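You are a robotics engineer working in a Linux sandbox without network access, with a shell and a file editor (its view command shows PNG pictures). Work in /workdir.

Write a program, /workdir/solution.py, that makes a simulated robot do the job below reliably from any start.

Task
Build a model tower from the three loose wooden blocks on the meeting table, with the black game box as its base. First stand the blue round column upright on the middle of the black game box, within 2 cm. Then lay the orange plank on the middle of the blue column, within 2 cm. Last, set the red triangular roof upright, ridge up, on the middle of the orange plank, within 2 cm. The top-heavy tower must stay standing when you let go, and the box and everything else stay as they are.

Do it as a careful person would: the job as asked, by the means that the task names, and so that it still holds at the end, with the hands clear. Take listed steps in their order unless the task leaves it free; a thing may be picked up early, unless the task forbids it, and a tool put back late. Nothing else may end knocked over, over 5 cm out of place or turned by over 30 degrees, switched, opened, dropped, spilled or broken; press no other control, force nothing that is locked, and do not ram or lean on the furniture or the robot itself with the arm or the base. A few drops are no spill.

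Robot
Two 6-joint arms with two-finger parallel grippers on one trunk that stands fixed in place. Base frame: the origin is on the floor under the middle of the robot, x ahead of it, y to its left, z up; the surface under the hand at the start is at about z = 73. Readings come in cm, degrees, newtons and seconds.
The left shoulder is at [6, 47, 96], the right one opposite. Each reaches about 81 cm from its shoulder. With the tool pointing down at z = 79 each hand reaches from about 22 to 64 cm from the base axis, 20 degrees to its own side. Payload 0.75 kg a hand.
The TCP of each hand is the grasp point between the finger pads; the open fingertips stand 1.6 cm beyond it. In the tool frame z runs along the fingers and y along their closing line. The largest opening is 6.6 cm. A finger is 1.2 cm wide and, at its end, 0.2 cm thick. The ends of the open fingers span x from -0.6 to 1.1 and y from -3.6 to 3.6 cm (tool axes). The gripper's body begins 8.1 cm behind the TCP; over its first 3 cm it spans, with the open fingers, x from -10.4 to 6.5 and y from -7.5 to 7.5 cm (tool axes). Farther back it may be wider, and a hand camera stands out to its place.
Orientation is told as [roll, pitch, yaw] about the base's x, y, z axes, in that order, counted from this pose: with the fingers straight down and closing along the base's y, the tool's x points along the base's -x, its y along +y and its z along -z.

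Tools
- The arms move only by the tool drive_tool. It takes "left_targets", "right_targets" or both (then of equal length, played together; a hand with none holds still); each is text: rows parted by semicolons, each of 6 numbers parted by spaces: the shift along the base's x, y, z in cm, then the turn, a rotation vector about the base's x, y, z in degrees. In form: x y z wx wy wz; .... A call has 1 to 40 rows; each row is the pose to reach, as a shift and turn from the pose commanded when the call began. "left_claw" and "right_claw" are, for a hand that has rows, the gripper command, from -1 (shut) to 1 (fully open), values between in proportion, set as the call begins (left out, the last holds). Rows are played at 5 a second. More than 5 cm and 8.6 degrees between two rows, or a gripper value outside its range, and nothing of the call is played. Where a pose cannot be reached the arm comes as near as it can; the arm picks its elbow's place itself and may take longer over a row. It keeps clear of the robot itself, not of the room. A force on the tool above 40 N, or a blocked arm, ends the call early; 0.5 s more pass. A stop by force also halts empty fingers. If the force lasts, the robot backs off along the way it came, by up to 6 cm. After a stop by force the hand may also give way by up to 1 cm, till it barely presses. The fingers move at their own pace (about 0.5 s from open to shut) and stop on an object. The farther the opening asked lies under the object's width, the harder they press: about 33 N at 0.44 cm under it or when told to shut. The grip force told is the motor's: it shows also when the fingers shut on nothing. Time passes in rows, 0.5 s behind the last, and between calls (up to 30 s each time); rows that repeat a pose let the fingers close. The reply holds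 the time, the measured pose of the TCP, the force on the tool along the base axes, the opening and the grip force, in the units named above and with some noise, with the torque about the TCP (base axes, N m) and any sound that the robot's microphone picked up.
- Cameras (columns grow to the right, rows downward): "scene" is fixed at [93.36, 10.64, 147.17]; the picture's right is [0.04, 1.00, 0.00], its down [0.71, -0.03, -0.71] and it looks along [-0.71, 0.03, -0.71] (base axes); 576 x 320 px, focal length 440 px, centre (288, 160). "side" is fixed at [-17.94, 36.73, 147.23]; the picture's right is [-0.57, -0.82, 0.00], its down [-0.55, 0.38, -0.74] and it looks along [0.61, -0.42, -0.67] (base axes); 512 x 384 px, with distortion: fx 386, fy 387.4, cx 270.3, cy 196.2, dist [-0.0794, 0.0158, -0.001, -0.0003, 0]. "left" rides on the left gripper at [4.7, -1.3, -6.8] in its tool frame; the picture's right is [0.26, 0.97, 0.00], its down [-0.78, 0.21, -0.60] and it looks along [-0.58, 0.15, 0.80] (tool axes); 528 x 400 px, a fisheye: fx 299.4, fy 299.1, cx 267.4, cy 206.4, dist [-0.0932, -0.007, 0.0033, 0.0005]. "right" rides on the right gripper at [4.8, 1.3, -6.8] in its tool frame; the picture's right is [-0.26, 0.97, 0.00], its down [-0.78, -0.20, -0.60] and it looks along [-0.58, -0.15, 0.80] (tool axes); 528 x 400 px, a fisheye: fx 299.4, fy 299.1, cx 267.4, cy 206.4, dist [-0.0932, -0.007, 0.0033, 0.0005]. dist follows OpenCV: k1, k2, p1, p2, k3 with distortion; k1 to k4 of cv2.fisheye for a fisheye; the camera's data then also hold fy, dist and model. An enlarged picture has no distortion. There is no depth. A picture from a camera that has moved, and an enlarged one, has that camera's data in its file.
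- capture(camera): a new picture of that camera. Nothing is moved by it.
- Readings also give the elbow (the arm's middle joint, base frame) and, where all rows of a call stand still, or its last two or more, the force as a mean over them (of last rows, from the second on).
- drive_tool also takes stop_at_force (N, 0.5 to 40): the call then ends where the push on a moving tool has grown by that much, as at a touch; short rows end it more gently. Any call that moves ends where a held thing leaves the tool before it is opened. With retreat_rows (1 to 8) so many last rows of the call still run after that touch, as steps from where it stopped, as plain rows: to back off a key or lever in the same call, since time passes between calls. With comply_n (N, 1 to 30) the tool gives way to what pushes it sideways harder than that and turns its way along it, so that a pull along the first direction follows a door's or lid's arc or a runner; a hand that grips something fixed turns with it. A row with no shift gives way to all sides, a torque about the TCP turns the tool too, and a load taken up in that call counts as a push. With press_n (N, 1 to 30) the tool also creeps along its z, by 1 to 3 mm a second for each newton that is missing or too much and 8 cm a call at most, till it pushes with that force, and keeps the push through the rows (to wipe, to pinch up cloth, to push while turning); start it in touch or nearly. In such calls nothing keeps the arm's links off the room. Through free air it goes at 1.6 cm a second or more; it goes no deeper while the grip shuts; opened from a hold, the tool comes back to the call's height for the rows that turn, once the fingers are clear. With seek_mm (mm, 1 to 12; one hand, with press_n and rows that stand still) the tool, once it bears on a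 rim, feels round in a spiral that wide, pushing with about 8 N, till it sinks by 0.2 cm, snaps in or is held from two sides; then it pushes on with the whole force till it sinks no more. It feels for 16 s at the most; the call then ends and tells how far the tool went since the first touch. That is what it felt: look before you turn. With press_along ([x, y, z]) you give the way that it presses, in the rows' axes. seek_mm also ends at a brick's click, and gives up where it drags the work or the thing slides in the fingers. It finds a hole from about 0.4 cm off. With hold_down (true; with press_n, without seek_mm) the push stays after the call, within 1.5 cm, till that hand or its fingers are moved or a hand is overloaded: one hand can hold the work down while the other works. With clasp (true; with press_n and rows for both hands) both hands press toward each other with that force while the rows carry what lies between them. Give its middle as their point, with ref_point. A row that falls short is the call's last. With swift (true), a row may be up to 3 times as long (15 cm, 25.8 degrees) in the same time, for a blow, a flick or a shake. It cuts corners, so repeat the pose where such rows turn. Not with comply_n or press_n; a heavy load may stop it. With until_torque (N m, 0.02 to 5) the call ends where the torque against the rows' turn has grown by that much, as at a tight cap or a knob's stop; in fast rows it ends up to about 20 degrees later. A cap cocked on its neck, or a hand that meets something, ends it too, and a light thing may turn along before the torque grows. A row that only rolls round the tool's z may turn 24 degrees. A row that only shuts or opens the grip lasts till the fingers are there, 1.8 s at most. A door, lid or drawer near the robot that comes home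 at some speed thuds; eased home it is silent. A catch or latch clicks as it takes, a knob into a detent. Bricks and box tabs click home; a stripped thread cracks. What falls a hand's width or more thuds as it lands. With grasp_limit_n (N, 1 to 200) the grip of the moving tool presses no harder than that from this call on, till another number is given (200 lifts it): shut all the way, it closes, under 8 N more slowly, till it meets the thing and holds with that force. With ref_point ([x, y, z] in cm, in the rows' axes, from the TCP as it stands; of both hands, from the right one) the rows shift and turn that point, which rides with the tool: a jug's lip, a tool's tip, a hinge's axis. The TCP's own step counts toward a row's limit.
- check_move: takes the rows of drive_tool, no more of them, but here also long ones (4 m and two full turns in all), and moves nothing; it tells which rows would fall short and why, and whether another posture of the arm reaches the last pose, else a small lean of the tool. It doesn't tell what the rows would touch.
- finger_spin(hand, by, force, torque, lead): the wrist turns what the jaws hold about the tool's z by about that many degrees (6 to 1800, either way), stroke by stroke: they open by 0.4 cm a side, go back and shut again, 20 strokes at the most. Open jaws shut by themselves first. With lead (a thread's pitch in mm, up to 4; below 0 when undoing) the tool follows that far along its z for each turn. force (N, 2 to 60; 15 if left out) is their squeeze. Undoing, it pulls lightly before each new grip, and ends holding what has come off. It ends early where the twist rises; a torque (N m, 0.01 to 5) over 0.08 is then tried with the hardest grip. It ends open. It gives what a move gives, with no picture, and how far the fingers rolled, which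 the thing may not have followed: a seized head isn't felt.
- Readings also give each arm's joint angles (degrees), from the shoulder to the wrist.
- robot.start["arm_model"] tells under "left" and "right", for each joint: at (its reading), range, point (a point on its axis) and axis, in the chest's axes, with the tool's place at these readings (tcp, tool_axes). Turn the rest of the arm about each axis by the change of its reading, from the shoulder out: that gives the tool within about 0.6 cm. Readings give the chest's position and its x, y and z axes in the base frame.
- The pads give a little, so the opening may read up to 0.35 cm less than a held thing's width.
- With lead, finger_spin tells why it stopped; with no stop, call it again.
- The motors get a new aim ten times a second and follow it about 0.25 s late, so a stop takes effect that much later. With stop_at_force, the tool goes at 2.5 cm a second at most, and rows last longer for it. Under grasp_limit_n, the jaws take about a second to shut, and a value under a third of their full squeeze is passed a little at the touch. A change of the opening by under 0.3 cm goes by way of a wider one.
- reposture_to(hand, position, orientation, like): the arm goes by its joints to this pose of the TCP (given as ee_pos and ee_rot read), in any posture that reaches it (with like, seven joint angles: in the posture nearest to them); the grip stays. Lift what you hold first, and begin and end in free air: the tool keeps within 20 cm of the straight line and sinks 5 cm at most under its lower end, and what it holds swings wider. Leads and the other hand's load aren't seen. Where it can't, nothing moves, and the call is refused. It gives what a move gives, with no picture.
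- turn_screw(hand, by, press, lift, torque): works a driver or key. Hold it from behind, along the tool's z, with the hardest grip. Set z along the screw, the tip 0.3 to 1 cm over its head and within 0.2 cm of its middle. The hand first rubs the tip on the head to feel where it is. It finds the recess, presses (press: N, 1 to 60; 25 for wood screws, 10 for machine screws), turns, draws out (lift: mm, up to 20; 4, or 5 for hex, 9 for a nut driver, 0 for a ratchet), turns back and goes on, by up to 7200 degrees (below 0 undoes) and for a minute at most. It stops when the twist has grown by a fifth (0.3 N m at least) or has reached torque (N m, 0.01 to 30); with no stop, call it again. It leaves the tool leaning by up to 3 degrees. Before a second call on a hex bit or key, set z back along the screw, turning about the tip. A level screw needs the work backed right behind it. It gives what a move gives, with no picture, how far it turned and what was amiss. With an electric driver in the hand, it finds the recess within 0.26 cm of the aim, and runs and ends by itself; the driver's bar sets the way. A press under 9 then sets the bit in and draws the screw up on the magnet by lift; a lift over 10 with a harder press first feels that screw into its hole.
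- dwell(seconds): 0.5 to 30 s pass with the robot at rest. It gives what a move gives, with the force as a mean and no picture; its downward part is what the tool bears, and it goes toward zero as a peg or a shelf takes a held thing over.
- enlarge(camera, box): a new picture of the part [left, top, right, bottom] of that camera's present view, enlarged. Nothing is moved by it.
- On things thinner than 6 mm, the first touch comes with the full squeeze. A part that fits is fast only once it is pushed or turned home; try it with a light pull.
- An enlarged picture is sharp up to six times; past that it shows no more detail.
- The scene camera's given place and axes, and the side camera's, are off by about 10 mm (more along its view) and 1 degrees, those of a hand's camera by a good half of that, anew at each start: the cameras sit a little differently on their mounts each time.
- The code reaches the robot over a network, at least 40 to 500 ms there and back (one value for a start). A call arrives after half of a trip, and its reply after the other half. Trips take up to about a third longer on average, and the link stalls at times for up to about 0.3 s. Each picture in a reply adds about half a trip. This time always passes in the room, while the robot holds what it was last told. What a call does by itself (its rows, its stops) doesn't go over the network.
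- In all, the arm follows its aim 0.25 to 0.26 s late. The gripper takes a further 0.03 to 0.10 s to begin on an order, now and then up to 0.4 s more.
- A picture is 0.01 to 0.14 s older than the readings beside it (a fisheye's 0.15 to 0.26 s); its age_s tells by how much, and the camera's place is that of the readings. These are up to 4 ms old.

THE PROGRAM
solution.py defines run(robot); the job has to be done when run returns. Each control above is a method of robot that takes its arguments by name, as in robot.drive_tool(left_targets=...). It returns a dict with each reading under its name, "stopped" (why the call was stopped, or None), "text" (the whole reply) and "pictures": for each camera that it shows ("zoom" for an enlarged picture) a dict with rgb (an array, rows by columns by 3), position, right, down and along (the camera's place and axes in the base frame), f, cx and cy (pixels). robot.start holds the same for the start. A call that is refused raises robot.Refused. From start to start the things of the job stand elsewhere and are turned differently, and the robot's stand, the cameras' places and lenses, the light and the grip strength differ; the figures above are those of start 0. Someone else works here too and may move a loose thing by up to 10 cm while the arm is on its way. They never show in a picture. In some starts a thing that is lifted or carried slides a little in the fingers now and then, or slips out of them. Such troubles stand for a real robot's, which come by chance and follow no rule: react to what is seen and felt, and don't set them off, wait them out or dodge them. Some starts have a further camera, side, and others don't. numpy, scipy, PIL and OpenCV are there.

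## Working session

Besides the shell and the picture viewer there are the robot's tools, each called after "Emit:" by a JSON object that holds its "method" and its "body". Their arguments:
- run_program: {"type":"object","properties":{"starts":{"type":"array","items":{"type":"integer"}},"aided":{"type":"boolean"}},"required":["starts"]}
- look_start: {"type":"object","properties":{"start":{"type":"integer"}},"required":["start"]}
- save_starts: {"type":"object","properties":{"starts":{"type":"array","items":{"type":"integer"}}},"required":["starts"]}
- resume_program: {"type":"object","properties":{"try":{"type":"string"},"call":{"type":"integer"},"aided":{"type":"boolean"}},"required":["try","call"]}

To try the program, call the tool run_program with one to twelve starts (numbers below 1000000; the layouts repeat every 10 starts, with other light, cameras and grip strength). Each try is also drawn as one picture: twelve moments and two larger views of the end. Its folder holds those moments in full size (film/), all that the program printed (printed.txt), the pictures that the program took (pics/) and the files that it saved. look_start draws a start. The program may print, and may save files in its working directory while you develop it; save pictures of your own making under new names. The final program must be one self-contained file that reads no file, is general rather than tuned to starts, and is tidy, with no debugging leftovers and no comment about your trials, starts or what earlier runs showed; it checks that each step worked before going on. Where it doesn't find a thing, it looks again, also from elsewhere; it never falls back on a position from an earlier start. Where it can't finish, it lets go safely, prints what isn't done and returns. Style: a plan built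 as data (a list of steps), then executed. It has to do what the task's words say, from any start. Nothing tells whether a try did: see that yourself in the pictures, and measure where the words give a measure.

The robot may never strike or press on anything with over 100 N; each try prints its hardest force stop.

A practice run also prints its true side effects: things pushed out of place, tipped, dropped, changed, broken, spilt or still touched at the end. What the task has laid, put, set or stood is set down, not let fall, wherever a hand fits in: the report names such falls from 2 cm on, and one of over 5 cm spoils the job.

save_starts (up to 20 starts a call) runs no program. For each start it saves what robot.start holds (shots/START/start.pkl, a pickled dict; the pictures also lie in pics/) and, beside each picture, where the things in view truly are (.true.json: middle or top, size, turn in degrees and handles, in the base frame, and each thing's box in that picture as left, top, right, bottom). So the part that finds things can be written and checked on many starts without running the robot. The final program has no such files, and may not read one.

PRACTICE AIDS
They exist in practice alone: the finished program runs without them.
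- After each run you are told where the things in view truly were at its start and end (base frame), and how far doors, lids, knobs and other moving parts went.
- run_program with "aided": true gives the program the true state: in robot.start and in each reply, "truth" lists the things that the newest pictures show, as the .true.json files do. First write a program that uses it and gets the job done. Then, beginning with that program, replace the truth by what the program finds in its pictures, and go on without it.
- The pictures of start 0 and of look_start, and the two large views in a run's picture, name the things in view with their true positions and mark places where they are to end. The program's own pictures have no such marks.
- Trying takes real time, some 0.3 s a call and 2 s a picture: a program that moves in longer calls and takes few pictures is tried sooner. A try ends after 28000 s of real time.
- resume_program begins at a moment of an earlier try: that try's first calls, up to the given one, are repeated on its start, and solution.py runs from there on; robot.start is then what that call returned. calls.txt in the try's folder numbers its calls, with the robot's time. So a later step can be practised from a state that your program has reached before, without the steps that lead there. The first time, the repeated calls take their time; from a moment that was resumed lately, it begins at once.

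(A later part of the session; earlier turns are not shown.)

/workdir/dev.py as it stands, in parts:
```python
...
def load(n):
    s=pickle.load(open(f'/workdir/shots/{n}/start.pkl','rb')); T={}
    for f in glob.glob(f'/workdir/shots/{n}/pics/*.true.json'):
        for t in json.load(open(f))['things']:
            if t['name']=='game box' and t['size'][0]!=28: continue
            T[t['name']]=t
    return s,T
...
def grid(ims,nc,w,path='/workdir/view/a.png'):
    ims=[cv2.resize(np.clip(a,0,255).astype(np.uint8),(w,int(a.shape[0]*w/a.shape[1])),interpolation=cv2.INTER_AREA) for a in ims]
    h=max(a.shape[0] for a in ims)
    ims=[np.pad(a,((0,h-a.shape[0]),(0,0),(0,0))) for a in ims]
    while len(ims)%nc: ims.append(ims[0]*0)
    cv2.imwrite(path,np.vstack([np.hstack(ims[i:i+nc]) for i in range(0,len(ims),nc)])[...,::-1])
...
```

```bash
cd /workdir && ls -la . src && cat src/p1_geom.py src/p2_lid.py
```

```text
.:
total 492
drwxr-xr-x  8 agent agent   4096 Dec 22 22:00 .
drwxr-xr-x 22 root  root    4096 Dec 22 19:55 ..
-rw-r--r--  1 agent agent  30581 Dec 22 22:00 all_src.py
-rw-r--r--  1 agent agent  25852 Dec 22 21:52 cams.pkl
-rw-r--r--  1 agent agent 358334 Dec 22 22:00 cand.pkl
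-rw-r--r--  1 agent agent   2146 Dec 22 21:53 dev.py
-rw-r--r--  1 agent agent   1137 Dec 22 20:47 dev_lid.py
-rw-r--r--  1 agent agent    258 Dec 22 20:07 lib_dev.py
drwxr-xr-x  2 agent agent   4096 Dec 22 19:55 pics
drwxr-xr-x  4 agent agent   4096 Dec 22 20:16 runs
drwxr-xr-x 42 agent agent   4096 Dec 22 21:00 shots
-rw-r--r--  1 agent agent   3736 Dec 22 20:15 solution.py
drwxr-xr-x  2 agent agent   4096 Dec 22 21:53 src
drwxr-xr-x  3 agent agent   4096 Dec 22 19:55 start0
-rw-r--r--  1 agent agent   1855 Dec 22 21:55 t_blk.py
-rw-r--r--  1 agent agent    909 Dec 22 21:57 t_blk2.py
-rw-r--r--  1 agent agent    529 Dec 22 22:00 t_blk3.py
-rw-r--r--  1 agent agent    597 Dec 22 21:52 t_col.py
-rw-r--r--  1 agent agent   1210 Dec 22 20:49 t_err.py
-rw-r--r--  1 agent agent   1239 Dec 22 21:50 t_find.py
-rw-r--r--  1 agent agent   2874 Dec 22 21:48 t_fing.py
-rw-r--r--  1 agent agent    603 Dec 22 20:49 t_lid.py
drwxr-xr-x  2 agent agent   4096 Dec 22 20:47 view

src:
total 52
drwxr-xr-x 2 agent agent  4096 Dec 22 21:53 .
drwxr-xr-x 8 agent agent  4096 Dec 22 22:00 ..
-rw-r--r-- 1 agent agent  1645 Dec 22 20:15 base0.py
-rw-r--r-- 1 agent agent  2091 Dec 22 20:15 exp1.py
-rw-r--r-- 1 agent agent  7518 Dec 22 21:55 p1_geom.py
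-rw-r--r-- 1 agent agent 10762 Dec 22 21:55 p2_lid.py
-rw-r--r-- 1 agent agent  2583 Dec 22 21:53 p3_fingers.py
-rw-r--r-- 1 agent agent  9718 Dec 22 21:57 p4_blocks.py
"""Builds a tower on the black game box: blue column, orange plank, red roof.

The arms' readings are a few degrees off, so every grasp and every set-down is steered by the
hand's own camera: the known shapes of the blocks and the print on the box's lid are fitted to
its pictures, which gives the true pose of the hand against the work.

Lengths are in cm, angles in degrees, poses are 4 x 4 matrices in the base frame.
"""
from dataclasses import dataclass

import cv2
import numpy as np
from scipy.ndimage import gaussian_filter1d, map_coordinates
from scipy.spatial import ConvexHull
from scipy.spatial.transform import Rotation

TABLE_Z = 73.0
BOX_SIZE = np.array([28.0, 19.0, 4.0])
LID_Z = TABLE_Z + BOX_SIZE[2]
UP = np.array([0.0, 0.0, 1.0])
FINGERS_DOWN = np.diag([-1.0, 1.0, -1.0])


class Trouble(Exception):
    """A step did not work out; the message tells what was seen or felt."""


# ---------------------------------------------------------------- geometry

def rot(vector):
    return Rotation.from_rotvec(vector, degrees=True).as_matrix()


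def turn_of(matrix):
    return Rotation.from_matrix(matrix).as_rotvec(degrees=True)


def pose(position=(0, 0, 0), axes=np.eye(3)):
    result = np.eye(4)
    result[:3, :3], result[:3, 3] = axes, position
    return result


def inverse(frame):
    return pose(-frame[:3, :3].T @ frame[:3, 3], frame[:3, :3].T)


def apply(frame, points):
    return np.asarray(points, float) @ frame[:3, :3].T + frame[:3, 3]


def moved(frame, step):
    """The frame shifted by step[:3] and turned about its own origin by step[3:]."""
    step = np.pad(np.asarray(step, float), (0, 6 - len(step)))
    return pose(frame[:3, 3] + step[:3], rot(step[3:]) @ frame[:3, :3])


def step_between(start, end):
    return np.r_[end[:3, 3] - start[:3, 3], turn_of(end[:3, :3] @ start[:3, :3].T)]


def norm(vectors):
    return np.linalg.norm(vectors, axis=-1)


def unit(vectors):
    return vectors / np.maximum(norm(vectors), 1e-9)[..., None]


def wrap(angle, period=360.0):
    return (angle + period / 2) % period - period / 2


def bearing(vector):
    return np.degrees(np.arctan2(vector[..., 1], vector[..., 0]))


def along_line(start, end, spacing, trim=0.0):
    """Evenly spread points of a segment, and its direction at each of them."""
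    start, end = np.asarray(start, float), np.asarray(end, float)
    length, direction = norm(end - start), unit(end - start)
    count = max(1, round((length - 2 * trim) / spacing))
    marks = trim + (np.arange(count) + 0.5) / count * (length - 2 * trim)
    return start + marks[:, None] * direction, np.tile(direction, (count, 1))


# ---------------------------------------------------------------- pictures

class View:
    """A picture and its camera, which sits at `mount` on a `carrier` (a hand, or itself)."""

    def __init__(self, picture, carrier=None, mount=np.eye(4)):
        self.rgb = cv2.GaussianBlur(picture["rgb"].astype(np.float32), (0, 0), 0.7)
        self.size = np.array(self.rgb.shape[1::-1])
        self.focal = np.array([picture["f"], picture.get("fy", picture["f"])], float)
        self.centre = np.array([picture["cx"], picture["cy"]]) - 0.5
        self.dist = np.asarray(picture.get("dist", np.zeros(5)), float)
        self.fisheye = picture.get("model") == "fisheye"
        self.carrier = told_pose(picture) if carrier is None else carrier
        self.mount = mount
        self.dark_rim = np.zeros(self.rgb.shape[:2], bool)
        if self.fisheye:
            rows, columns = np.indices(self.dark_rim.shape)
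            self.dark_rim = np.hypot(columns - self.centre[0], rows - self.centre[1]) > 0.93 * self.focal[0]
        self.fingers = np.zeros_like(self.dark_rim)     # pixels that show the camera's own fingers
        self.opening = 0.0                              # their gap, in which they hide nothing
        self.screens = []                               # guesses of blocks that may hide others

    @property
    def camera(self):
        return self.carrier @ self.mount

    def pixels(self, points):
        """Where points of the base frame fall; those out of the lens's field land far outside."""
        local = apply(inverse(self.camera), points)
        radius = np.maximum(norm(local[..., :2]), 1e-9)
        angle = np.arctan2(radius, local[..., 2])
        if self.fisheye:
            flat = local[..., :2] * (self._fisheye_radius(np.minimum(angle, 1.7)) / radius)[..., None]
        else:
            flat = local[..., :2] * (np.tan(np.minimum(angle, 1.1)) / radius)[..., None]
            flat = self._distorted(flat)
        return flat * self.focal + self.centre

    def rays(self, pixels):
        """Directions in the base frame that the pixels look along."""
        seen = (np.asarray(pixels, float) - self.centre) / self.focal
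        if self.fisheye:
            radius = np.maximum(norm(seen), 1e-9)
            angle = radius.copy()
            for _ in range(12):
                angle = np.minimum(angle + radius - self._fisheye_radius(angle), 1.5)
            flat = seen * (np.tan(angle) / radius)[..., None]
        else:
            flat = seen
            for _ in range(8):
                flat = flat + seen - self._distorted(flat)
        local = np.concatenate([flat, np.ones_like(flat[..., :1])], axis=-1)
        return unit(local) @ self.camera[:3, :3].T

    def on_level(self, pixels, height):
        """The points at that height which the pixels show."""
        rays, eye = self.rays(pixels), self.camera[:3, 3]
        return eye + rays * ((height - eye[2]) / np.minimum(rays[..., 2], -1e-3))[..., None]

    def shows(self, pixels, points=None):
        """Whether the pixels, which are to show these points, lie in the picture and are not covered."""
        inside = np.all((pixels >= 1) & (pixels <= self.size - 2), axis=-1)
        column, row = np.moveaxis(np.clip(pixels + 0.5, 0, self.size - 1).astype(int), -1, 0)
        covered = self.fingers[row, column]
        if points is not None:
            covered = covered & (abs(apply(inverse(self.carrier), points)[..., 1]) > self.opening / 2 + 0.4)
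        return inside & ~covered & ~self.dark_rim[row, column]

    def sees(self, points, shape=None):
        """Whether no known thing, other than their own shape, stands before the points."""
        clear = np.ones(points.shape[:-1], bool)
        for screen in self.screens:
            if screen.shape is not shape:
                clear &= ~screen.shape.covers(screen.pose, self.camera[:3, 3], points)
        return clear

    def sample(self, pixels, image=None):
        image = self.rgb if image is None else image
        where = [pixels[..., 1], pixels[..., 0]]
        if image.ndim == 2:
            return map_coordinates(image, where, order=1, mode="nearest")
        return np.stack([self.sample(pixels, image[..., c]) for c in range(image.shape[2])], -1)

    def _fisheye_radius(self, angle):
        return angle * np.polyval([*self.dist[3::-1], 1.0], angle ** 2)

    def _distorted(self, flat):
        k1, k2, p1, p2, k3 = self.dist
        x, y = flat[..., 0], flat[..., 1]
        r2 = x * x + y * y
        gain = np.polyval([k3, k2, k1, 1.0], r2)
        return np.stack([x * gain + 2 * p1 * x * y + p2 * (r2 + 2 * x * x),
                         y * gain + p1 * (r2 + 2 * y * y) + 2 * p2 * x * y], -1)


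def told_pose(picture):
    axes = np.column_stack([picture["right"], picture["down"], picture["along"]])
    return pose(picture["position"], Rotation.from_matrix(axes).as_matrix())


# ---------------------------------------------------------------- the box's lid

class Lid:
    """The print on the lid, from the lid's middle: x along the title, y toward it."""

    BLACK, SKY, SUN, TITLE = (40, 40, 40), (225, 195, 150), (225, 180, 60), (130, 128, 122)
    HILLS = [(60, 115, 65), (205, 205, 200), (50, 85, 150)]
    STATIONS = [-12.55, -8.33, -4.05, 0.1, 4.35, 8.6, 12.75]
    RIDGES = [[3.87] * 7,
              [-0.5, -0.35, 0.2, -0.62, -1.75, -0.33, -0.97],
              [-3.47, -3.3, -2.05, -3.55, -2.95, -1.6, -2.25],
              [-3.47, -5.25, -3.42, -5.92, -5.33, -6.12, -5.45],
              [-8.42] * 7]
    SUN_MIDDLE, SUN_RADII = np.array([3.85, 1.15]), np.array([2.3, 1.25])
    TITLE_CORNERS = [(-10.7, 4.95), (10.95, 4.95), (10.95, 8.65), (-10.7, 8.65)]

    def __init__(self):
        ridges = [np.column_stack([self.STATIONS, ridge]) for ridge in self.RIDGES]
        bands = [self.BLACK, self.SKY, *self.HILLS, self.BLACK]
        angles = np.linspace(0, 2 * np.pi, 25)
        sun = self.SUN_MIDDLE + self.SUN_RADII * np.column_stack([np.cos(angles), np.sin(angles)])
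        self.patches = [(np.vstack([upper, lower[::-1]]), colour)
                        for upper, lower, colour in zip(ridges, ridges[1:], bands[1:])]
        self.patches += [(sun, self.SUN), (np.array(self.TITLE_CORNERS), self.TITLE)]
        borders = [(ridge, above, below) for ridge, above, below in zip(ridges, bands, bands[1:])]
        for upper, lower, colour in zip(ridges, ridges[1:], bands[1:]):
            borders += [([upper[0], lower[0]], colour, self.BLACK),
                        ([upper[-1], lower[-1]], self.BLACK, colour)]
        borders.append((sun, self.SUN, self.SKY))
        rows = []
        for line, left, right in borders:
            for start, end in zip(line, line[1:]):
                if norm(end - start) > 0.2:
                    points, tangents = along_line([*start, 0], [*end, 0], 0.4, trim=0.05)
                    rows += [(p, t, left, right) for p, t in zip(points, tangents)]
        self.points, self.tangents, self.left, self.right = (np.array(c, float) for c in zip(*rows))

    def template(self, cell):
        """The lid seen from above, rows along y and columns along x."""
        fine = 8 / cell
        width, height = np.round(BOX_SIZE[:2] / cell).astype(int)
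        image = np.full((height * 8, width * 8, 3), self.BLACK, np.float32)
        for corners, colour in self.patches:
            cv2.fillPoly(image, [np.int32((corners + BOX_SIZE[:2] / 2) * fine)], colour)
        return cv2.resize(image, (width, height), interpolation=cv2.INTER_AREA)

    def edges(self, view, frame, reach):
        """Where the print's borders are found, within `reach` pixels of where they should be."""
        scan = Scan(view, apply(frame, self.points), self.tangents @ frame[:3, :3].T, reach)
        left, right = self.left[scan.kept], self.right[scan.kept]
        wanted = unit(left - right)[:, None]
        contrast = scan.ahead(scan.colours) - scan.behind(scan.colours)
        likeness = np.sum(unit(contrast) * wanted, -1)
        for side, colour in ((scan.ahead, left), (scan.behind, right)):
            likeness -= 0.5 * np.maximum(0, norm(tint(side(scan.colours)) - tint(colour)[:, None]) - 0.3)
        return scan.best(np.sum(scan.slope * wanted, -1), np.clip((likeness - 0.7) / 0.2, 0, 1))


def tint(colours):
    """Colours apart from their brightness; dark ones count as grey."""
    mean = colours.mean(-1, keepdims=True)
    return (colours - mean) / (mean + 40)


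# ---------------------------------------------------------------- fitting shapes to pictures

@dataclass
class Edges:
    """Points of a shape, and how far along the normals they were found in a picture."""
    points: np.ndarray
    normals: np.ndarray
    offsets: np.ndarray
    weights: np.ndarray


class Scan:
    """Colour profiles across a shape's edges; they run to the left of each edge's direction."""

    SIDE = 3

    def __init__(self, view, points, tangents, reach, shape=None):
        pixels = view.pixels(points)
        self.kept = view.shows(pixels, points) & view.sees(points, shape)
        self.points, pixels = points[self.kept], pixels[self.kept]
        way = unit(view.pixels(self.points + 0.05 * tangents[self.kept]) - pixels)
        self.normals = np.column_stack([way[:, 1], -way[:, 0]])
        self.reach = reach
        self.marks = np.arange(-reach - self.SIDE, reach + self.SIDE + 1.0)
        self.pixels = pixels[:, None] + self.marks[:, None] * self.normals[:, None]
        self.colours = view.sample(self.pixels)
        self.slope = gaussian_filter1d(self.colours, 0.8, axis=1, order=1, mode="nearest")
        shown = view.shows(self.pixels, self.points[:, None])
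        self.usable = shown & self.ahead(shown) & self.behind(shown) & (abs(self.marks) <= reach)

    def ahead(self, values):
        return np.roll(values, -self.SIDE, axis=1)

    def behind(self, values):
        return np.roll(values, self.SIDE, axis=1)

    def best(self, strength, likeness):
        """Each profile's most fitting peak of strength."""
        before, after = np.roll(strength, 1, axis=1), np.roll(strength, -1, axis=1)
        peak = self.usable & (strength >= before) & (strength > after) & (strength > 1.5)
        quality = peak * likeness * strength ** 2 / (strength ** 2 + 5.0 ** 2)
        chosen = np.argmax(quality * np.exp(-0.7 * (self.marks / self.reach) ** 2), axis=1)
        at = np.arange(len(chosen)), chosen
        bend = np.minimum(before[at] - 2 * strength[at] + after[at], -1e-6)
        offsets = self.marks[chosen] + np.clip(0.5 * (before[at] - after[at]) / bend, -0.5, 0.5)
        return Edges(self.points, self.normals, offsets, quality[at])


@dataclass
class Guess:
    """A shape at a supposed pose; `slack` is how far off that may be, as shift and turn."""
    shape: object
    pose: np.ndarray
    slack: tuple = (1e-3,) * 6
    support: float = 0.0        # after a fit: the share of its visible edges that were found
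    found: int = 0              # after a fit: the number of edge points that were found


def fit(view, guesses, view_slack=(1e-3,) * 6, reaches=(12, 8, 5, 3, 3)):
    """Moves the view's carrier and the guesses, within their slack, till the edges agree."""
    priors = [view.carrier] + [guess.pose for guess in guesses]
    firmness = 1 / np.concatenate([view_slack] + [guess.slack for guess in guesses]) ** 2
    for reach in reaches:
        matches = [guess.shape.edges(view, guess.pose, reach) for guess in guesses]
        jacobian = np.vstack([_sensitivity(view, guesses, index, edges)
                              for index, edges in enumerate(matches)])
        offsets = np.concatenate([edges.offsets for edges in matches])
        weights = np.concatenate([edges.weights for edges in matches]) / 3.0 ** 2
        frames = [view.carrier] + [guess.pose for guess in guesses]
        drift = np.concatenate([step_between(*pair) for pair in zip(priors, frames)])
        step = np.zeros(len(firmness))
        for scale in np.geomspace(0.7 * reach, max(0.7, 0.12 * reach), 6):
            trust = weights / (1 + ((offsets - jacobian @ step) / scale) ** 2) ** 1.5 / max(1, scale)
            step = np.linalg.solve(jacobian.T * trust @ jacobian + np.diag(firmness),
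                                   jacobian.T * trust @ offsets - firmness * drift)
        view.carrier = moved(view.carrier, step[:6])
        for index, guess in enumerate(guesses):
            guess.pose = moved(guess.pose, step[6 + 6 * index:12 + 6 * index])
    for guess in guesses:
        edges = guess.shape.edges(view, guess.pose, 3)
        guess.found = int(np.sum((abs(edges.offsets) < 1.5) & (edges.weights > 0.15)))
        guess.support = guess.found / max(1, len(edges.offsets))


def _sensitivity(view, guesses, index, edges):
    """How each edge point moves along its normal with the carrier's and the guesses' poses."""
    here = view.pixels(edges.points)
    pull = np.column_stack([np.sum((view.pixels(edges.points + 0.01 * axis) - here) * edges.normals, -1)
                            for axis in np.eye(3)]) / 0.01

    def about(frame):
        return np.hstack([pull, np.radians(np.cross(edges.points - frame[:3, 3], pull))])

    rows = np.zeros((len(pull), 6 + 6 * len(guesses)))
    rows[:, :6] = -about(view.carrier)
    rows[:, 6 + 6 * index:12 + 6 * index] = about(guesses[index].pose)
    return rows


LID = Lid()


def top_view(view, middle, half, cell, height):
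    """The picture laid onto a level square, rows along y and columns along x, and what it shows."""
    marks = np.arange(-half + cell / 2, half, cell)
    x, y = np.meshgrid(middle[0] + marks, middle[1] + marks)
    points = np.stack([x, y, np.full_like(x, height)], -1)
    pixels = view.pixels(points)
    return view.sample(pixels).astype(np.float32), view.shows(pixels, points) & view.sees(points)


def lid_candidates(view, middle, half, cell=0.5):
    """The likeliest poses of the lid in a view, from matching its print at every turn."""
    def relief(colours, shown):
        layers = np.dstack([2 * tint(colours), np.log(colours.mean(-1) + 40)]).astype(np.float32)
        weight = np.float32(shown)[..., None]

        def around(values):
            return (cv2.GaussianBlur(values * weight, (0, 0), 2 / cell)
                    / (cv2.GaussianBlur(weight, (0, 0), 2 / cell)[..., None] + 1e-3))

        layers = (layers - around(layers)) * weight
        return layers / np.sqrt(around(layers ** 2).sum(-1, keepdims=True) + 0.1 ** 2)

    image = relief(*top_view(view, middle, half, cell, LID_Z))
    template = LID.template(cell)
    template = relief(template, np.ones(template.shape[:2]))
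    centre = (len(image) - 1) / 2
    peaks = []
    for yaw in range(0, 360, 5):
        turned = cv2.warpAffine(image, cv2.getRotationMatrix2D((centre, centre), yaw, 1), image.shape[:2])
        _, score, _, corner = cv2.minMaxLoc(cv2.matchTemplate(turned, template, cv2.TM_CCORR))
        offset = (np.add(corner, (np.array(template.shape[1::-1]) - 1) / 2) - centre) * cell
        peaks.append((score, pose([*middle[:2], LID_Z], rot([0, 0, yaw])) @ pose([*offset, 0])))
    return [frame for _, frame in sorted(peaks, key=lambda peak: -peak[0])[:6]]


def find_lid(view, view_slack, middle=(45, 0), half=55):
    """The lid as fitted in this view, whose carrier is corrected on the way; None if not there."""
    told = view.carrier
    for frame in lid_candidates(view, middle, half):
        guess = Guess(LID, frame, (3, 3, 1e-3, 1e-3, 1e-3, 8))
        fit(view, [guess], view_slack, (16, 12, 8, 5, 3, 3))
        if guess.found >= 100 and guess.support >= 0.5:
            return guess
        view.carrier = told
    return None
```

```bash
cd /workdir && cat src/p3_fingers.py src/p4_blocks.py dev.py
```

```text
# ---------------------------------------------------------------- the fingers

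class Fingers:
    """The outline of both fingers as the hand's camera sees it, in the tool frame."""

    # x, y beyond the pad, z: down the edge that is far from the camera, over the tip, and up again
    OUTLINE = np.array([[-1.76, 0.46, -3.0], [-0.14, 0.03, 1.63], [0.87, 0.03, 1.63], [0.87, 0.2, 1.63],
                        [1.79, 2.22, -3.0]])
    KNUCKLE = np.array([[2.9, 2.6, -4.6], [2.6, 3.0, -6.0], [-1.0, 3.0, -7.5], [-3.0, 0.8, -6.5]])

    def __init__(self, opening):
        self.opening = opening

    def _placed(self, corners, side):
        return (corners + [0, self.opening / 2, 0]) * [1, side, 1]

    def edges(self, view, frame, reach):
        lines = []
        for side in (-1, 1):
            outline = self._placed(self.OUTLINE, side)[::side]
            lines += [along_line(start, end, 0.12, trim=0.05) for start, end in zip(outline, outline[1:])]
        points, tangents = (np.vstack(part) for part in zip(*lines))
        scan = Scan(view, apply(frame, points), tangents @ frame[:3, :3].T, reach)
        inner, outer = scan.behind(scan.colours), scan.ahead(scan.colours)
        grey = np.clip((0.3 - norm(tint(inner))) / 0.15, 0, 1) * np.clip((170 - inner.mean(-1)) / 60, 0, 1)
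        unlike = np.clip(np.maximum(norm(tint(outer)) / 0.25, outer.mean(-1) / 60 - 1.5), 0.2, 1)
        return scan.best(norm(scan.slope), grey * unlike)

    def cover(self, view):
        """Marks the fingers in a view of their own hand."""
        mask = np.zeros(view.fingers.shape, np.uint8)
        for side in (-1, 1):
            corners = self._placed(np.vstack([self.OUTLINE, self.KNUCKLE]), side)
            line = np.vstack([along_line(start, end, 0.2)[0]
                              for start, end in zip(corners, np.roll(corners, -1, axis=0))])
            cv2.fillPoly(mask, [np.int32(view.pixels(apply(view.carrier, line)))], 1)
        view.fingers, view.opening = cv2.dilate(mask, np.ones((5, 5))) > 0, self.opening


def fit_mount(picture, told_mount, opening):
    """Where a hand's camera truly sits, judged by the fingers in its picture, and how sure that is."""
    view, fits = View(picture), []
    for start in np.vstack([np.zeros(3), 0.45 * np.eye(3), -0.45 * np.eye(3)]):
        view.carrier, guess = moved(told_mount, start), Guess(Fingers(opening), np.eye(4))
        fit(view, [guess], (0.6, 0.6, 0.6, 0.4, 0.4, 0.4), (30, 20, 12, 8, 5, 3, 3))
        fits.append((view.carrier, guess.support))
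    return max(fits, key=lambda result: result[1])


# ---------------------------------------------------------------- the blocks

class Block:
    """A convex block. Its frame lies in the middle of its foot, with z up and y across its width."""

    ROUNDING = 0.1

    def __init__(self, name, corners, hues, grip_height, tumbles):
        self.name, self.hues, self.grip_height = name, hues, grip_height
        self.corners = np.array(corners, float)
        self.width, self.height = np.ptp(self.corners[:, 1]), self.corners[:, 2].max()
        self.middle = self.corners.mean(0)
        self.round = len(self.corners) > 8
        self.rests = [rot(turn) for turn in [(0, 0, 0), *tumbles]]
        hull = ConvexHull(self.corners)
        self.planes = np.unique(hull.equations.round(6), axis=0)
        borders = [(*self.corners[np.intersect1d(hull.simplices[one], hull.simplices[other])],
                    hull.equations[one, :3], hull.equations[other, :3])
                   for one, others in enumerate(hull.neighbors) for other in others
                   if one < other and hull.equations[one, :3] @ hull.equations[other, :3] < 0.999]
        rows = [(point, tangent, first, second) for start, end, first, second in borders
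                for point, tangent in zip(*along_line(start, end, 0.25, min(0.2, norm(end - start) / 4)))]
        points, self.tangents, self.first, self.second = (np.array(column) for column in zip(*rows))
        self.flatness = np.sum(self.first * self.second, -1)
        self.cores = points - self.ROUNDING * (self.first + self.second) / (1 + self.flatness[:, None])

    def resting(self, rest, spot, yaw):
        """The pose in which it lies on one of its faces with its middle over a spot of a surface."""
        axes = rot([0, 0, yaw]) @ self.rests[rest]
        middle, bottom = axes @ self.middle, (self.corners @ axes[2]).min()
        return pose(np.asarray(spot) - [middle[0], middle[1], bottom], axes)

    def paint(self, colours):
        """How much the colours look like this block's, from 0 to 1."""
        red, green, blue = np.moveaxis(colours, -1, 0)
        hue = np.degrees(np.arctan2(3 ** 0.5 * (green - blue), 2 * red - green - blue))
        middle, spread, fade = self.hues
        rich = np.ptp(colours, axis=-1) / (colours.max(-1) + 20)
        return np.clip(1 - (abs(wrap(hue - middle)) - spread) / fade, 0, 1) * np.clip(rich / 0.15 - 0.7, 0, 1)

    def covers(self, frame, eye, points, margin=0.25):
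        """Which of the points it hides from the eye."""
        to_local = inverse(frame)
        start = self.planes[:, :3] @ apply(to_local, eye) + self.planes[:, 3] - margin
        end = apply(to_local, points) @ self.planes[:, :3].T + self.planes[:, 3] - margin
        crossing = start / np.where(abs(start - end) < 1e-9, 1e-9, start - end)
        enters = np.where(start > 0, np.where(end < 0, crossing, 2), 0).max(-1)
        leaves = np.where((start <= 0) & (end > 0), crossing, 1).min(-1)
        return enters < leaves

    def outline(self, frame, eye):
        """Points on its visible edges, their directions, and which of them bound its silhouette."""
        sight = unit(self.cores - apply(inverse(frame), eye))
        first, second = np.sum(self.first * sight, -1) < 0, np.sum(self.second * sight, -1) < 0
        rim = first != second
        shown = rim | (first & second & (self.flatness < 0.8))
        across = unit(np.cross(self.tangents, sight))
        sense = np.sign(np.sum(across * (self.first + self.second), -1))[:, None]
        bulge = np.where(rim[:, None], across * sense, unit(self.first + self.second))
        return (apply(frame, (self.cores + self.ROUNDING * bulge)[shown]),
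                (self.tangents * sense)[shown] @ frame[:3, :3].T, rim[shown])

    def edges(self, view, frame, reach):
        points, tangents, rim = self.outline(frame, view.camera[:3, 3])
        scan = Scan(view, points, tangents, reach, self)
        rim = rim[scan.kept, None]
        likeness = self._likeness(scan.behind(scan.colours), scan.ahead(scan.colours), rim)
        return scan.best(norm(scan.slope), likeness)

    def _likeness(self, inner, outer, rim):
        step = norm(inner - outer) / (0.5 * norm(inner + outer) + 40)
        beyond = self.paint(outer)
        return (self.paint(inner) * np.where(rim, 1 - 0.5 * beyond, 0.5 * beyond)
                * np.clip(step / 0.15 - 0.2, 0, 1))

    def looks(self, view, frame):
        """How much of it would show at this pose, how well that is painted, and how it stands out."""
        eye = view.camera[:3, 3]
        points, _, rim = self.outline(frame, eye)
        middle = apply(frame, self.middle)

        def colours_at(scale):
            spots = middle + scale * (points[rim] - middle)
            pixels = view.pixels(spots)
            return view.sample(pixels), view.shows(pixels, spots) & view.sees(spots, self)

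        inner, shown = (np.concatenate(part) for part in zip(*map(colours_at, (0.2, 0.45, 0.7))))
        outer, around = colours_at(1.35)
        if shown.sum() < 10 or around.sum() < 10:
            return 0.0, 0.0, 0.0
        paint = self.paint(inner[shown])
        glow = np.percentile(paint * inner[shown].max(-1), 70)
        rival = np.percentile((self.paint(outer) * outer.max(-1))[around], 60)
        return shown.mean(), paint.mean(), glow / (rival + 60)

    def search(self, view, frames, radius, count=3):
        """The best few of the poses, each slid across the view by up to `radius` to fit its edges."""
        eye = view.camera[:3, 3]
        grid = np.arange(-radius, radius + 0.01, 0.35)
        slides = np.stack(np.meshgrid(grid, grid), -1).reshape(-1, 2)
        slides = slides[norm(slides) <= radius + 0.01]
        results = []
        for frame in frames:
            points, tangents, rim = (part[::3] for part in self.outline(frame, eye))
            middle = apply(frame, self.middle)
            pixel, scale = view.pixels(middle), view.focal[0] / norm(middle - eye)
            pixels = view.pixels(points)
            way = unit(view.pixels(points + 0.05 * tangents) - pixels)
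            outward = np.column_stack([way[:, 1], -way[:, 0]]) * max(1.5, 0.3 * scale)
            pixels = pixels + scale * slides[:, None]
            likeness = self._likeness(view.sample(pixels - outward), view.sample(pixels + outward), rim)
            shown = view.shows(pixels, points) & view.shows(pixels + outward, points)
            scores = np.sum(likeness * shown, -1) / (shown.sum(-1) + 0.2 * len(points))
            best = np.argmax(scores)
            results.append((scores[best], frame, pixel + scale * slides[best]))
        return [(frame, pixel) for _, frame, pixel in sorted(results, key=lambda result: -result[0])[:count]]


COLUMN = Block("blue column",
               [(1.8 * np.cos(a), 1.8 * np.sin(a), z) for a in np.arange(32) * np.pi / 16 for z in (0, 5)],
               hues=(-140, 15, 15), grip_height=2.6, tumbles=[(0, 90, 0)])
PLANK = Block("orange plank", [(x, y, z) for x in (-4, 4) for y in (-2, 2) for z in (0, 2)],
              hues=(26, 10, 8), grip_height=1.1, tumbles=[(90, 0, 0), (0, 90, 0)])
ROOF = Block("red roof", [(x, y, z) for x, z in ((-3.5, 0), (3.5, 0), (0, 3.5)) for y in (-2, 2)],
             hues=(-3, 9, 8), grip_height=1.2, tumbles=[(0, 135, 0), (90, 0, 0)])
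BOX = Block("black game box", [(x, y, z) for x in (-14, 14) for y in (-9.5, 9.5) for z in (-4, 0)],
            hues=None, grip_height=None, tumbles=[])
ON_A_SURFACE = (1.5, 1.5, 1e-3, 1e-3, 1e-3, 20)


def colour_peaks(view, block, middle, half, level, count, cell=0.5):
    """Spots of a level where a patch of the block's size and colour stands out all round."""
    image, shown = top_view(view, middle, half, cell, level + 0.7 * block.height)
    value = np.float32(block.paint(image) * np.log(1 + np.ptp(image, axis=-1) / 30))
    weight = cv2.GaussianBlur(np.float32(shown), (0, 0), 0.7 / cell)
    core = cv2.GaussianBlur(value * shown, (0, 0), 0.7 / cell) / (weight + 1e-3)
    angles = np.arange(12) * np.pi / 6
    ring = [np.roll(np.where(weight > 0.3, core, np.nan), np.round(shift).astype(int), (0, 1))
            for shift in 5.5 / cell * np.column_stack([np.cos(angles), np.sin(angles)])]
    lift = np.sort(np.nan_to_num(core - np.array(ring), nan=0.1), axis=0)[1:6].mean(0) * (weight > 0.5)
    lift = cv2.GaussianBlur(np.float32(lift), (0, 0), 0.8 / cell)
    rows, columns = np.nonzero((lift == cv2.dilate(lift, np.ones((11, 11)))) & (lift > 0.04))
    spots = np.array(middle[:2]) - half + cell * (np.column_stack([columns, rows]) + 0.5)
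    return [np.r_[spots[index], level] for index in np.argsort(-lift[rows, columns])[:count]]


def fit_block_near(view, block, spot, rests, view_slack, radius=2.0):
    """The best fit of the block resting near a spot, as (guess, corrected carrier)."""
    told, best = view.carrier, None
    for rest in rests:
        period = 360 if block is ROOF and rest else 180
        yaws = [0] if block.round and not rest else range(0, period, 12)
        for frame, pixel in block.search(view, [block.resting(rest, spot, yaw) for yaw in yaws], radius):
            middle = apply(frame, block.middle)
            guess = Guess(block, moved(frame, view.on_level(pixel, middle[2]) - middle), ON_A_SURFACE)
            scale = view.focal[0] / norm(middle - view.camera[:3, 3])
            fit(view, [guess], view_slack, narrowing(0.7 * scale))
            if best is None or guess.support > best[0].support + (0.05 if rest else 0):
                best = guess, view.carrier
            view.carrier = told
    return best


def narrowing(reach):
    """Search ranges in pixels for the rounds of a fit."""
    return tuple(np.geomspace(max(reach, 4), 3, 5).round().astype(int)) + (3,)


import glob, pickle, json, sys
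src=''.join(open(f).read() for f in sorted(glob.glob('/workdir/src/p[0-9]*.py')))
exec(compile(src,'/workdir/all_src.py','exec')); open('/workdir/all_src.py','w').write(src)
np.set_printoptions(precision=2,suppress=True,linewidth=200)
def load(n):
    s=pickle.load(open(f'/workdir/shots/{n}/start.pkl','rb')); T={}
    for f in glob.glob(f'/workdir/shots/{n}/pics/*.true.json'):
        for t in json.load(open(f))['things']:
            if t['name']=='game box' and t['size'][0]!=28: continue
            T[t['name']]=t
    return s,T
def true_lid(T):
    t=T['game box']; return pose([*t['centre'][:2],77],rot([0,0,t['yaw']]))
def rpose(r,h): return pose(r[h+'_ee_pos'],Rotation.from_euler('xyz',r[h+'_ee_rot'],degrees=True).as_matrix()@FINGERS_DOWN)
def grid(ims,nc,w,path='/workdir/view/a.png'):
    ims=[cv2.resize(np.clip(a,0,255).astype(np.uint8),(w,int(a.shape[0]*w/a.shape[1])),interpolation=cv2.INTER_AREA) for a in ims]
    h=max(a.shape[0] for a in ims)
    ims=[np.pad(a,((0,h-a.shape[0]),(0,0),(0,0))) for a in ims]
    while len(ims)%nc: ims.append(ims[0]*0)
    cv2.imwrite(path,np.vstack([np.hstack(ims[i:i+nc]) for i in range(0,len(ims),nc)])[...,::-1])
def draw(view,guesses,label='',k=2):
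    im=cv2.resize(view.rgb,None,fx=k,fy=k); im=np.clip(im,0,255).astype(np.uint8)
    cs,_=cv2.findContours(np.uint8(view.fingers),cv2.RETR_LIST,cv2.CHAIN_APPROX_SIMPLE)
    cv2.drawContours(im,[c*k for c in cs],-1,(0,255,255),1)
    for g in guesses:
        e=g.shape.edges(view,g.pose,3)
        for p,o,w in zip(view.pixels(e.points),e.offsets,e.weights):
            cv2.circle(im,tuple(np.int32((p+.5)*k)),2,(0,255,0) if abs(o)<1.5 and w>.15 else (255,0,255),-1)
    cv2.putText(im,label,(5,30),0,1,(255,255,0),2)
    return im

BL={'toy column':COLUMN,'toy plank':PLANK,'toy roof':ROOF}
def true_block(t): return pose([*t['centre'][:2],t['foot_top_z'][0]],rot([0,0,t['yaw']]))
def start_view(s,c):
    p=s['pictures'][c]
    if c in('left','right'):
        Tr=rpose(s,c); M,sup=fit_mount(p,inverse(Tr)@told_pose(p),6.61)
        v=View(p,Tr,M); Fingers(6.61).cover(v); return v
    return View(p)
```

```bash
cd /workdir && cat src/base0.py src/exp1.py t_blk2.py t_blk3.py t_find.py
```

```text
import pickle, time, numpy as np
from scipy.spatial.transform import Rotation as Rot
DOWN=np.diag([-1.,1.,-1.])
def rotv(v): return Rot.from_rotvec(v,degrees=True).as_matrix()
def vec(R): return Rot.from_matrix(R).as_rotvec(degrees=True)
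def pose(R,p):
    T=np.eye(4);T[:3,:3]=R;T[:3,3]=p;return T
def read_pose(r,h): return pose(Rot.from_euler('xyz',r[h+'_ee_rot'],degrees=True).as_matrix()@DOWN,r[h+'_ee_pos'])
def aim(p,yaw,lean): return pose(rotv([0,0,yaw])@rotv([0,-lean,0])@DOWN,p)
class Arm:
    def __init__(s,robot,h,log):
        s.r=robot;s.h=h;s.last=robot.start;s.log=log
        s.cmd=pose(DOWN,robot.start[h+'_ee_pos'])
        s.sh=np.array([6,47 if h=='left' else -47,96.])
    def T(s): return read_pose(s.last,s.h)
    def shift(s,dp,dw,hold=0,step=3.0,tag='',**k):
        dp=np.array(dp,float);dw=np.array(dw,float)
        n=int(max(1,np.ceil(np.linalg.norm(dp)/step),np.ceil(np.linalg.norm(dw)/7)))
        fr=[(i+1)/n for i in range(n)]+[1]*hold
        rows=';'.join(' '.join('%.3f'%v for v in np.r_[dp*f,dw*f]) for f in fr)
        s.last=s.r.drive_tool(**{s.h+'_targets':rows},**k)
        s.cmd=pose(rotv(dw)@s.cmd[:3,:3],s.cmd[:3,3]+dp)
        s.log.append(('move',s.h,s.cmd.copy(),s.last,tag))
        if s.last['stopped']: print('STOP',s.last['stopped'])
    def to(s,T,**k):
        s.shift(T[:3,3]-s.cmd[:3,3],vec(T[:3,:3]@s.cmd[:3,:3].T),**k)
    def err(s,T):
        M=s.T();return T[:3,3]-M[:3,3],vec(T[:3,:3]@M[:3,:3].T)
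    def snap(s):
        r=s.r.capture(camera=s.h); s.log.append(('pic',s.h,s.cmd.copy(),s.last,r)); return r
    def az(s,p): return np.degrees(np.arctan2(p[1]-s.sh[1],p[0]-s.sh[0]))
def run(robot):
    np.set_printoptions(precision=2,suppress=True,linewidth=200)
    log=[('start',robot.start)]
    T={t['name']:t for t in robot.start['truth']}
    L,R=Arm(robot,'left',log),Arm(robot,'right',log)
    b=np.array(T['game box']['centre'])
    L.to(aim([30,38,102],0,0))
    R.to(aim([30,-35,102],0,0))
    p=robot.start['pictures']['scene']; d=b-p['position']; c=np.array([p['cx']+p['f']*(d@p['right'])/(d@p['along']),p['cy']+p['f']*(d@p['down'])/(d@p['along'])])
    log.append(('zoom',robot.enlarge(camera='scene',box=[int(c[0]-100),int(c[1]-70),int(c[0]+100),int(min(320,c[1]+70))])))
    rng=np.random.default_rng(1)
    for A,home in((R,[30,-35,102]),(L,[30,38,102])):
        for i in range(9):
            for t in range(1000):
                p=b+[rng.uniform(-8,5),rng.uniform(-8,8),rng.uniform(9,20)]
                lean=rng.uniform(0,40); yaw=A.az(p)+rng.uniform(-45,45)
                G=aim(p,yaw,lean)
                if np.linalg.norm(p-20*G[:3,2]-A.sh)<57: break
            A.to(G); 
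            print(A.h,'goal',p,round(yaw),round(lean),'dist',np.linalg.norm(p-20*G[:3,2]-A.sh).round(1),A.last[A.h+'_joint angles'])
            print('   ',*A.err(G),A.last[A.h+'_ft_force'])
            if i%3==0:
                A.last=robot.dwell(seconds=1);print('  d',*A.err(G),A.last[A.h+'_ft_force'])
            for k in range(4):
                A.shift(*A.err(G)); print('   ',*A.err(G),A.last[A.h+'_ft_force'])
            A.last=robot.dwell(seconds=0.5);print('  d',*A.err(G),A.last[A.h+'_ft_force'])
            A.snap()
            if i<2:
                for cam in ('scene','side'):
                    p=robot.start['pictures'][cam]; d=G[:3,3]-8*G[:3,2]-p['position']; c=np.array([p['cx']+p['f']*(d@p['right'])/(d@p['along']),p['cy']+p['f']*(d@p['down'])/(d@p['along'])])
                    try: log.append(('zoom',robot.enlarge(camera=cam,box=[int(c[0]-80),int(max(0,c[1]-80)),int(c[0]+80),int(min(320,c[1]+80))]),A.h,A.last))
                    except robot.Refused as e: print(e)
        A.to(aim(home,0,0))
    pickle.dump(log,open('log.pkl','wb'))
from dev import *
cams=pickle.load(open('cams.pkl','rb'))
R=[]
for (n,c),C in cams.items():
    s,T=load(n); v=start_view(s,c); v.carrier=C@inverse(v.mount); v.screens=[Guess(BOX,true_lid(T))]
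    for k,b in BL.items():
        if k not in T: continue
        tb=true_block(T[k])
        for i,p in enumerate(colour_peaks(v,b,(45,0),45,73,8 if b is PLANK else 3)):
            g=fit_block_near(v,b,p,[0],(1e-3,)*6)[0]
            e=b.edges(v,g.pose,3)
            if len(e.weights)<5: continue
            q=np.mean(e.weights*(abs(e.offsets)<1.5))
            top=apply(g.pose,[[x,y,b.height] for x in np.linspace(-3.3,3.3,9) for y in np.linspace(-1.3,1.3,5)]); col=v.sample(v.pixels(top)); m=np.median(col,0)
            R.append((k,n,c,i,norm((g.pose-tb)[:2,3]),g.support,q,*b.looks(v,g.pose),np.percentile(norm(col-m),80)/(norm(m)+30),m.max(),g.pose[0,3],g.pose[1,3]))
pickle.dump(R,open('cand.pkl','wb'))
from dev import *
R=pickle.load(open('cand.pkl','rb'))
for k in BL:
    A=np.array([r[3:] for r in R if r[0]==k]); good=A[:,1]<1.5; bad=(A[:,1]>4)&(A[:,2]>.45)
    print(k,good.sum(),bad.sum(),'cols: rank d sup q vis paint glow rough bright')
    print(np.percentile(A[good],[2,10,50,90],axis=0)[:,:9]); print(np.percentile(A[bad],[10,50,90,98,100],axis=0)[:,:9])
    sc=A[:,2]*np.sqrt(A[:,4])*np.clip(A[:,5]/.8,0,1)*np.clip((A[:,6]-.6)/.35,0,1)
    print(np.percentile(sc[good],[2,5,10,25,50]),np.sort(sc[A[:,1]>4])[::-1][:20])
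from dev import *
import time
out={}
for n in range(40):
    s,T=load(n); row=[]
    if 'game box' not in T: 
        print(n,'no truth'); 
    for c,p in s['pictures'].items():
        if c in('left','right'):
            Tr=rpose(s,c); M=inverse(Tr)@told_pose(p); best=None
            for off in [(0,0,0),(.4,0,0),(-.4,0,0),(0,.4,0),(0,-.4,0),(0,0,.5),(0,0,-.5)]:
                v=View(p,moved(M,off)); g=Guess(Fingers(6.61),np.eye(4))
                fit(v,[g],(.6,.6,.6,.3,.3,.3),(30,20,12,8,5,3,3))
                if best is None or g.found>best[1].found: best=(v,g)
            v=View(p,Tr,best[0].carrier); Fingers(6.61).cover(v); sl=(.5,.5,.5,2,2,4)
        else:
            v=View(p); sl=(.7,.7,.7,.6,.6,.6)
        t=time.time(); g=find_lid(v,sl)
        if g is None: row.append(f'{c} -'); continue
        d=step_between(true_lid(T),g.pose) if 'game box' in T else np.r_[g.pose[:2,3],0,0,0,bearing(g.pose[:3,0])]
        row.append(f'{c} {g.support:.2f} {norm(d[:2]):.1f}')
        if g.found>80 and g.support>.5 and 'game box' in T:
            v.carrier=true_lid(T)@inverse(g.pose)@v.carrier
            out[n,c]=v.camera
    if any('-' in r for r in row): print(n,' | '.join(row))
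pickle.dump(out,open('cams.pkl','wb'))
```

```bash
cd /workdir && cat > t_show.py <<'E'
from dev import *
ns=[int(a) for a in sys.argv[2:]]
ims=[]
for n in ns:
    s,T=load(n)
    for c in sys.argv[1].split(','):
        if c in s['pictures']: ims.append(s['pictures'][c]['rgb'])
grid(ims,2,800)
E
python t_show.py scene 0 1 2 3 4 5 && cp view/a.png view/b.png && python t_show.py scene 6 7 8 9 && python - <<'E'
from dev import *
for n in range(10):
    s,T=load(n)
    print(n,list(s['pictures']),s['left_ee_pos'],s['right_ee_pos'])
    for k,t in T.items(): print('    ',k,t['centre'],t['size'],t['yaw'],t.get('foot_top_z'))
print(s.keys()); print(s['arm_model']['right'])
E
```

```text
0 ['scene', 'right', 'left', 'side'] [43.36, 38.68, 96.93] [35.35, -1.47, 99.82]
     toy column [42.4, 24.5, 75.5] [3.6, 3.6, 5.0] 152.0 [73.0, 78.0]
     game box [44.4, 1.1, 75.0] [28.0, 19.0, 4.0] 140.0 [73.0, 77.0]
     toy plank [49.8, 18.2, 74.0] [8.0, 4.0, 2.0] -135.0 [73.0, 75.0]
     toy roof [26.0, -12.6, 74.7] [7.0, 4.0, 3.5] -135.0 [73.0, 76.5]Traceback (most recent call last):
  File "<stdin>", line 5, in <module>
KeyError: 'size'
```

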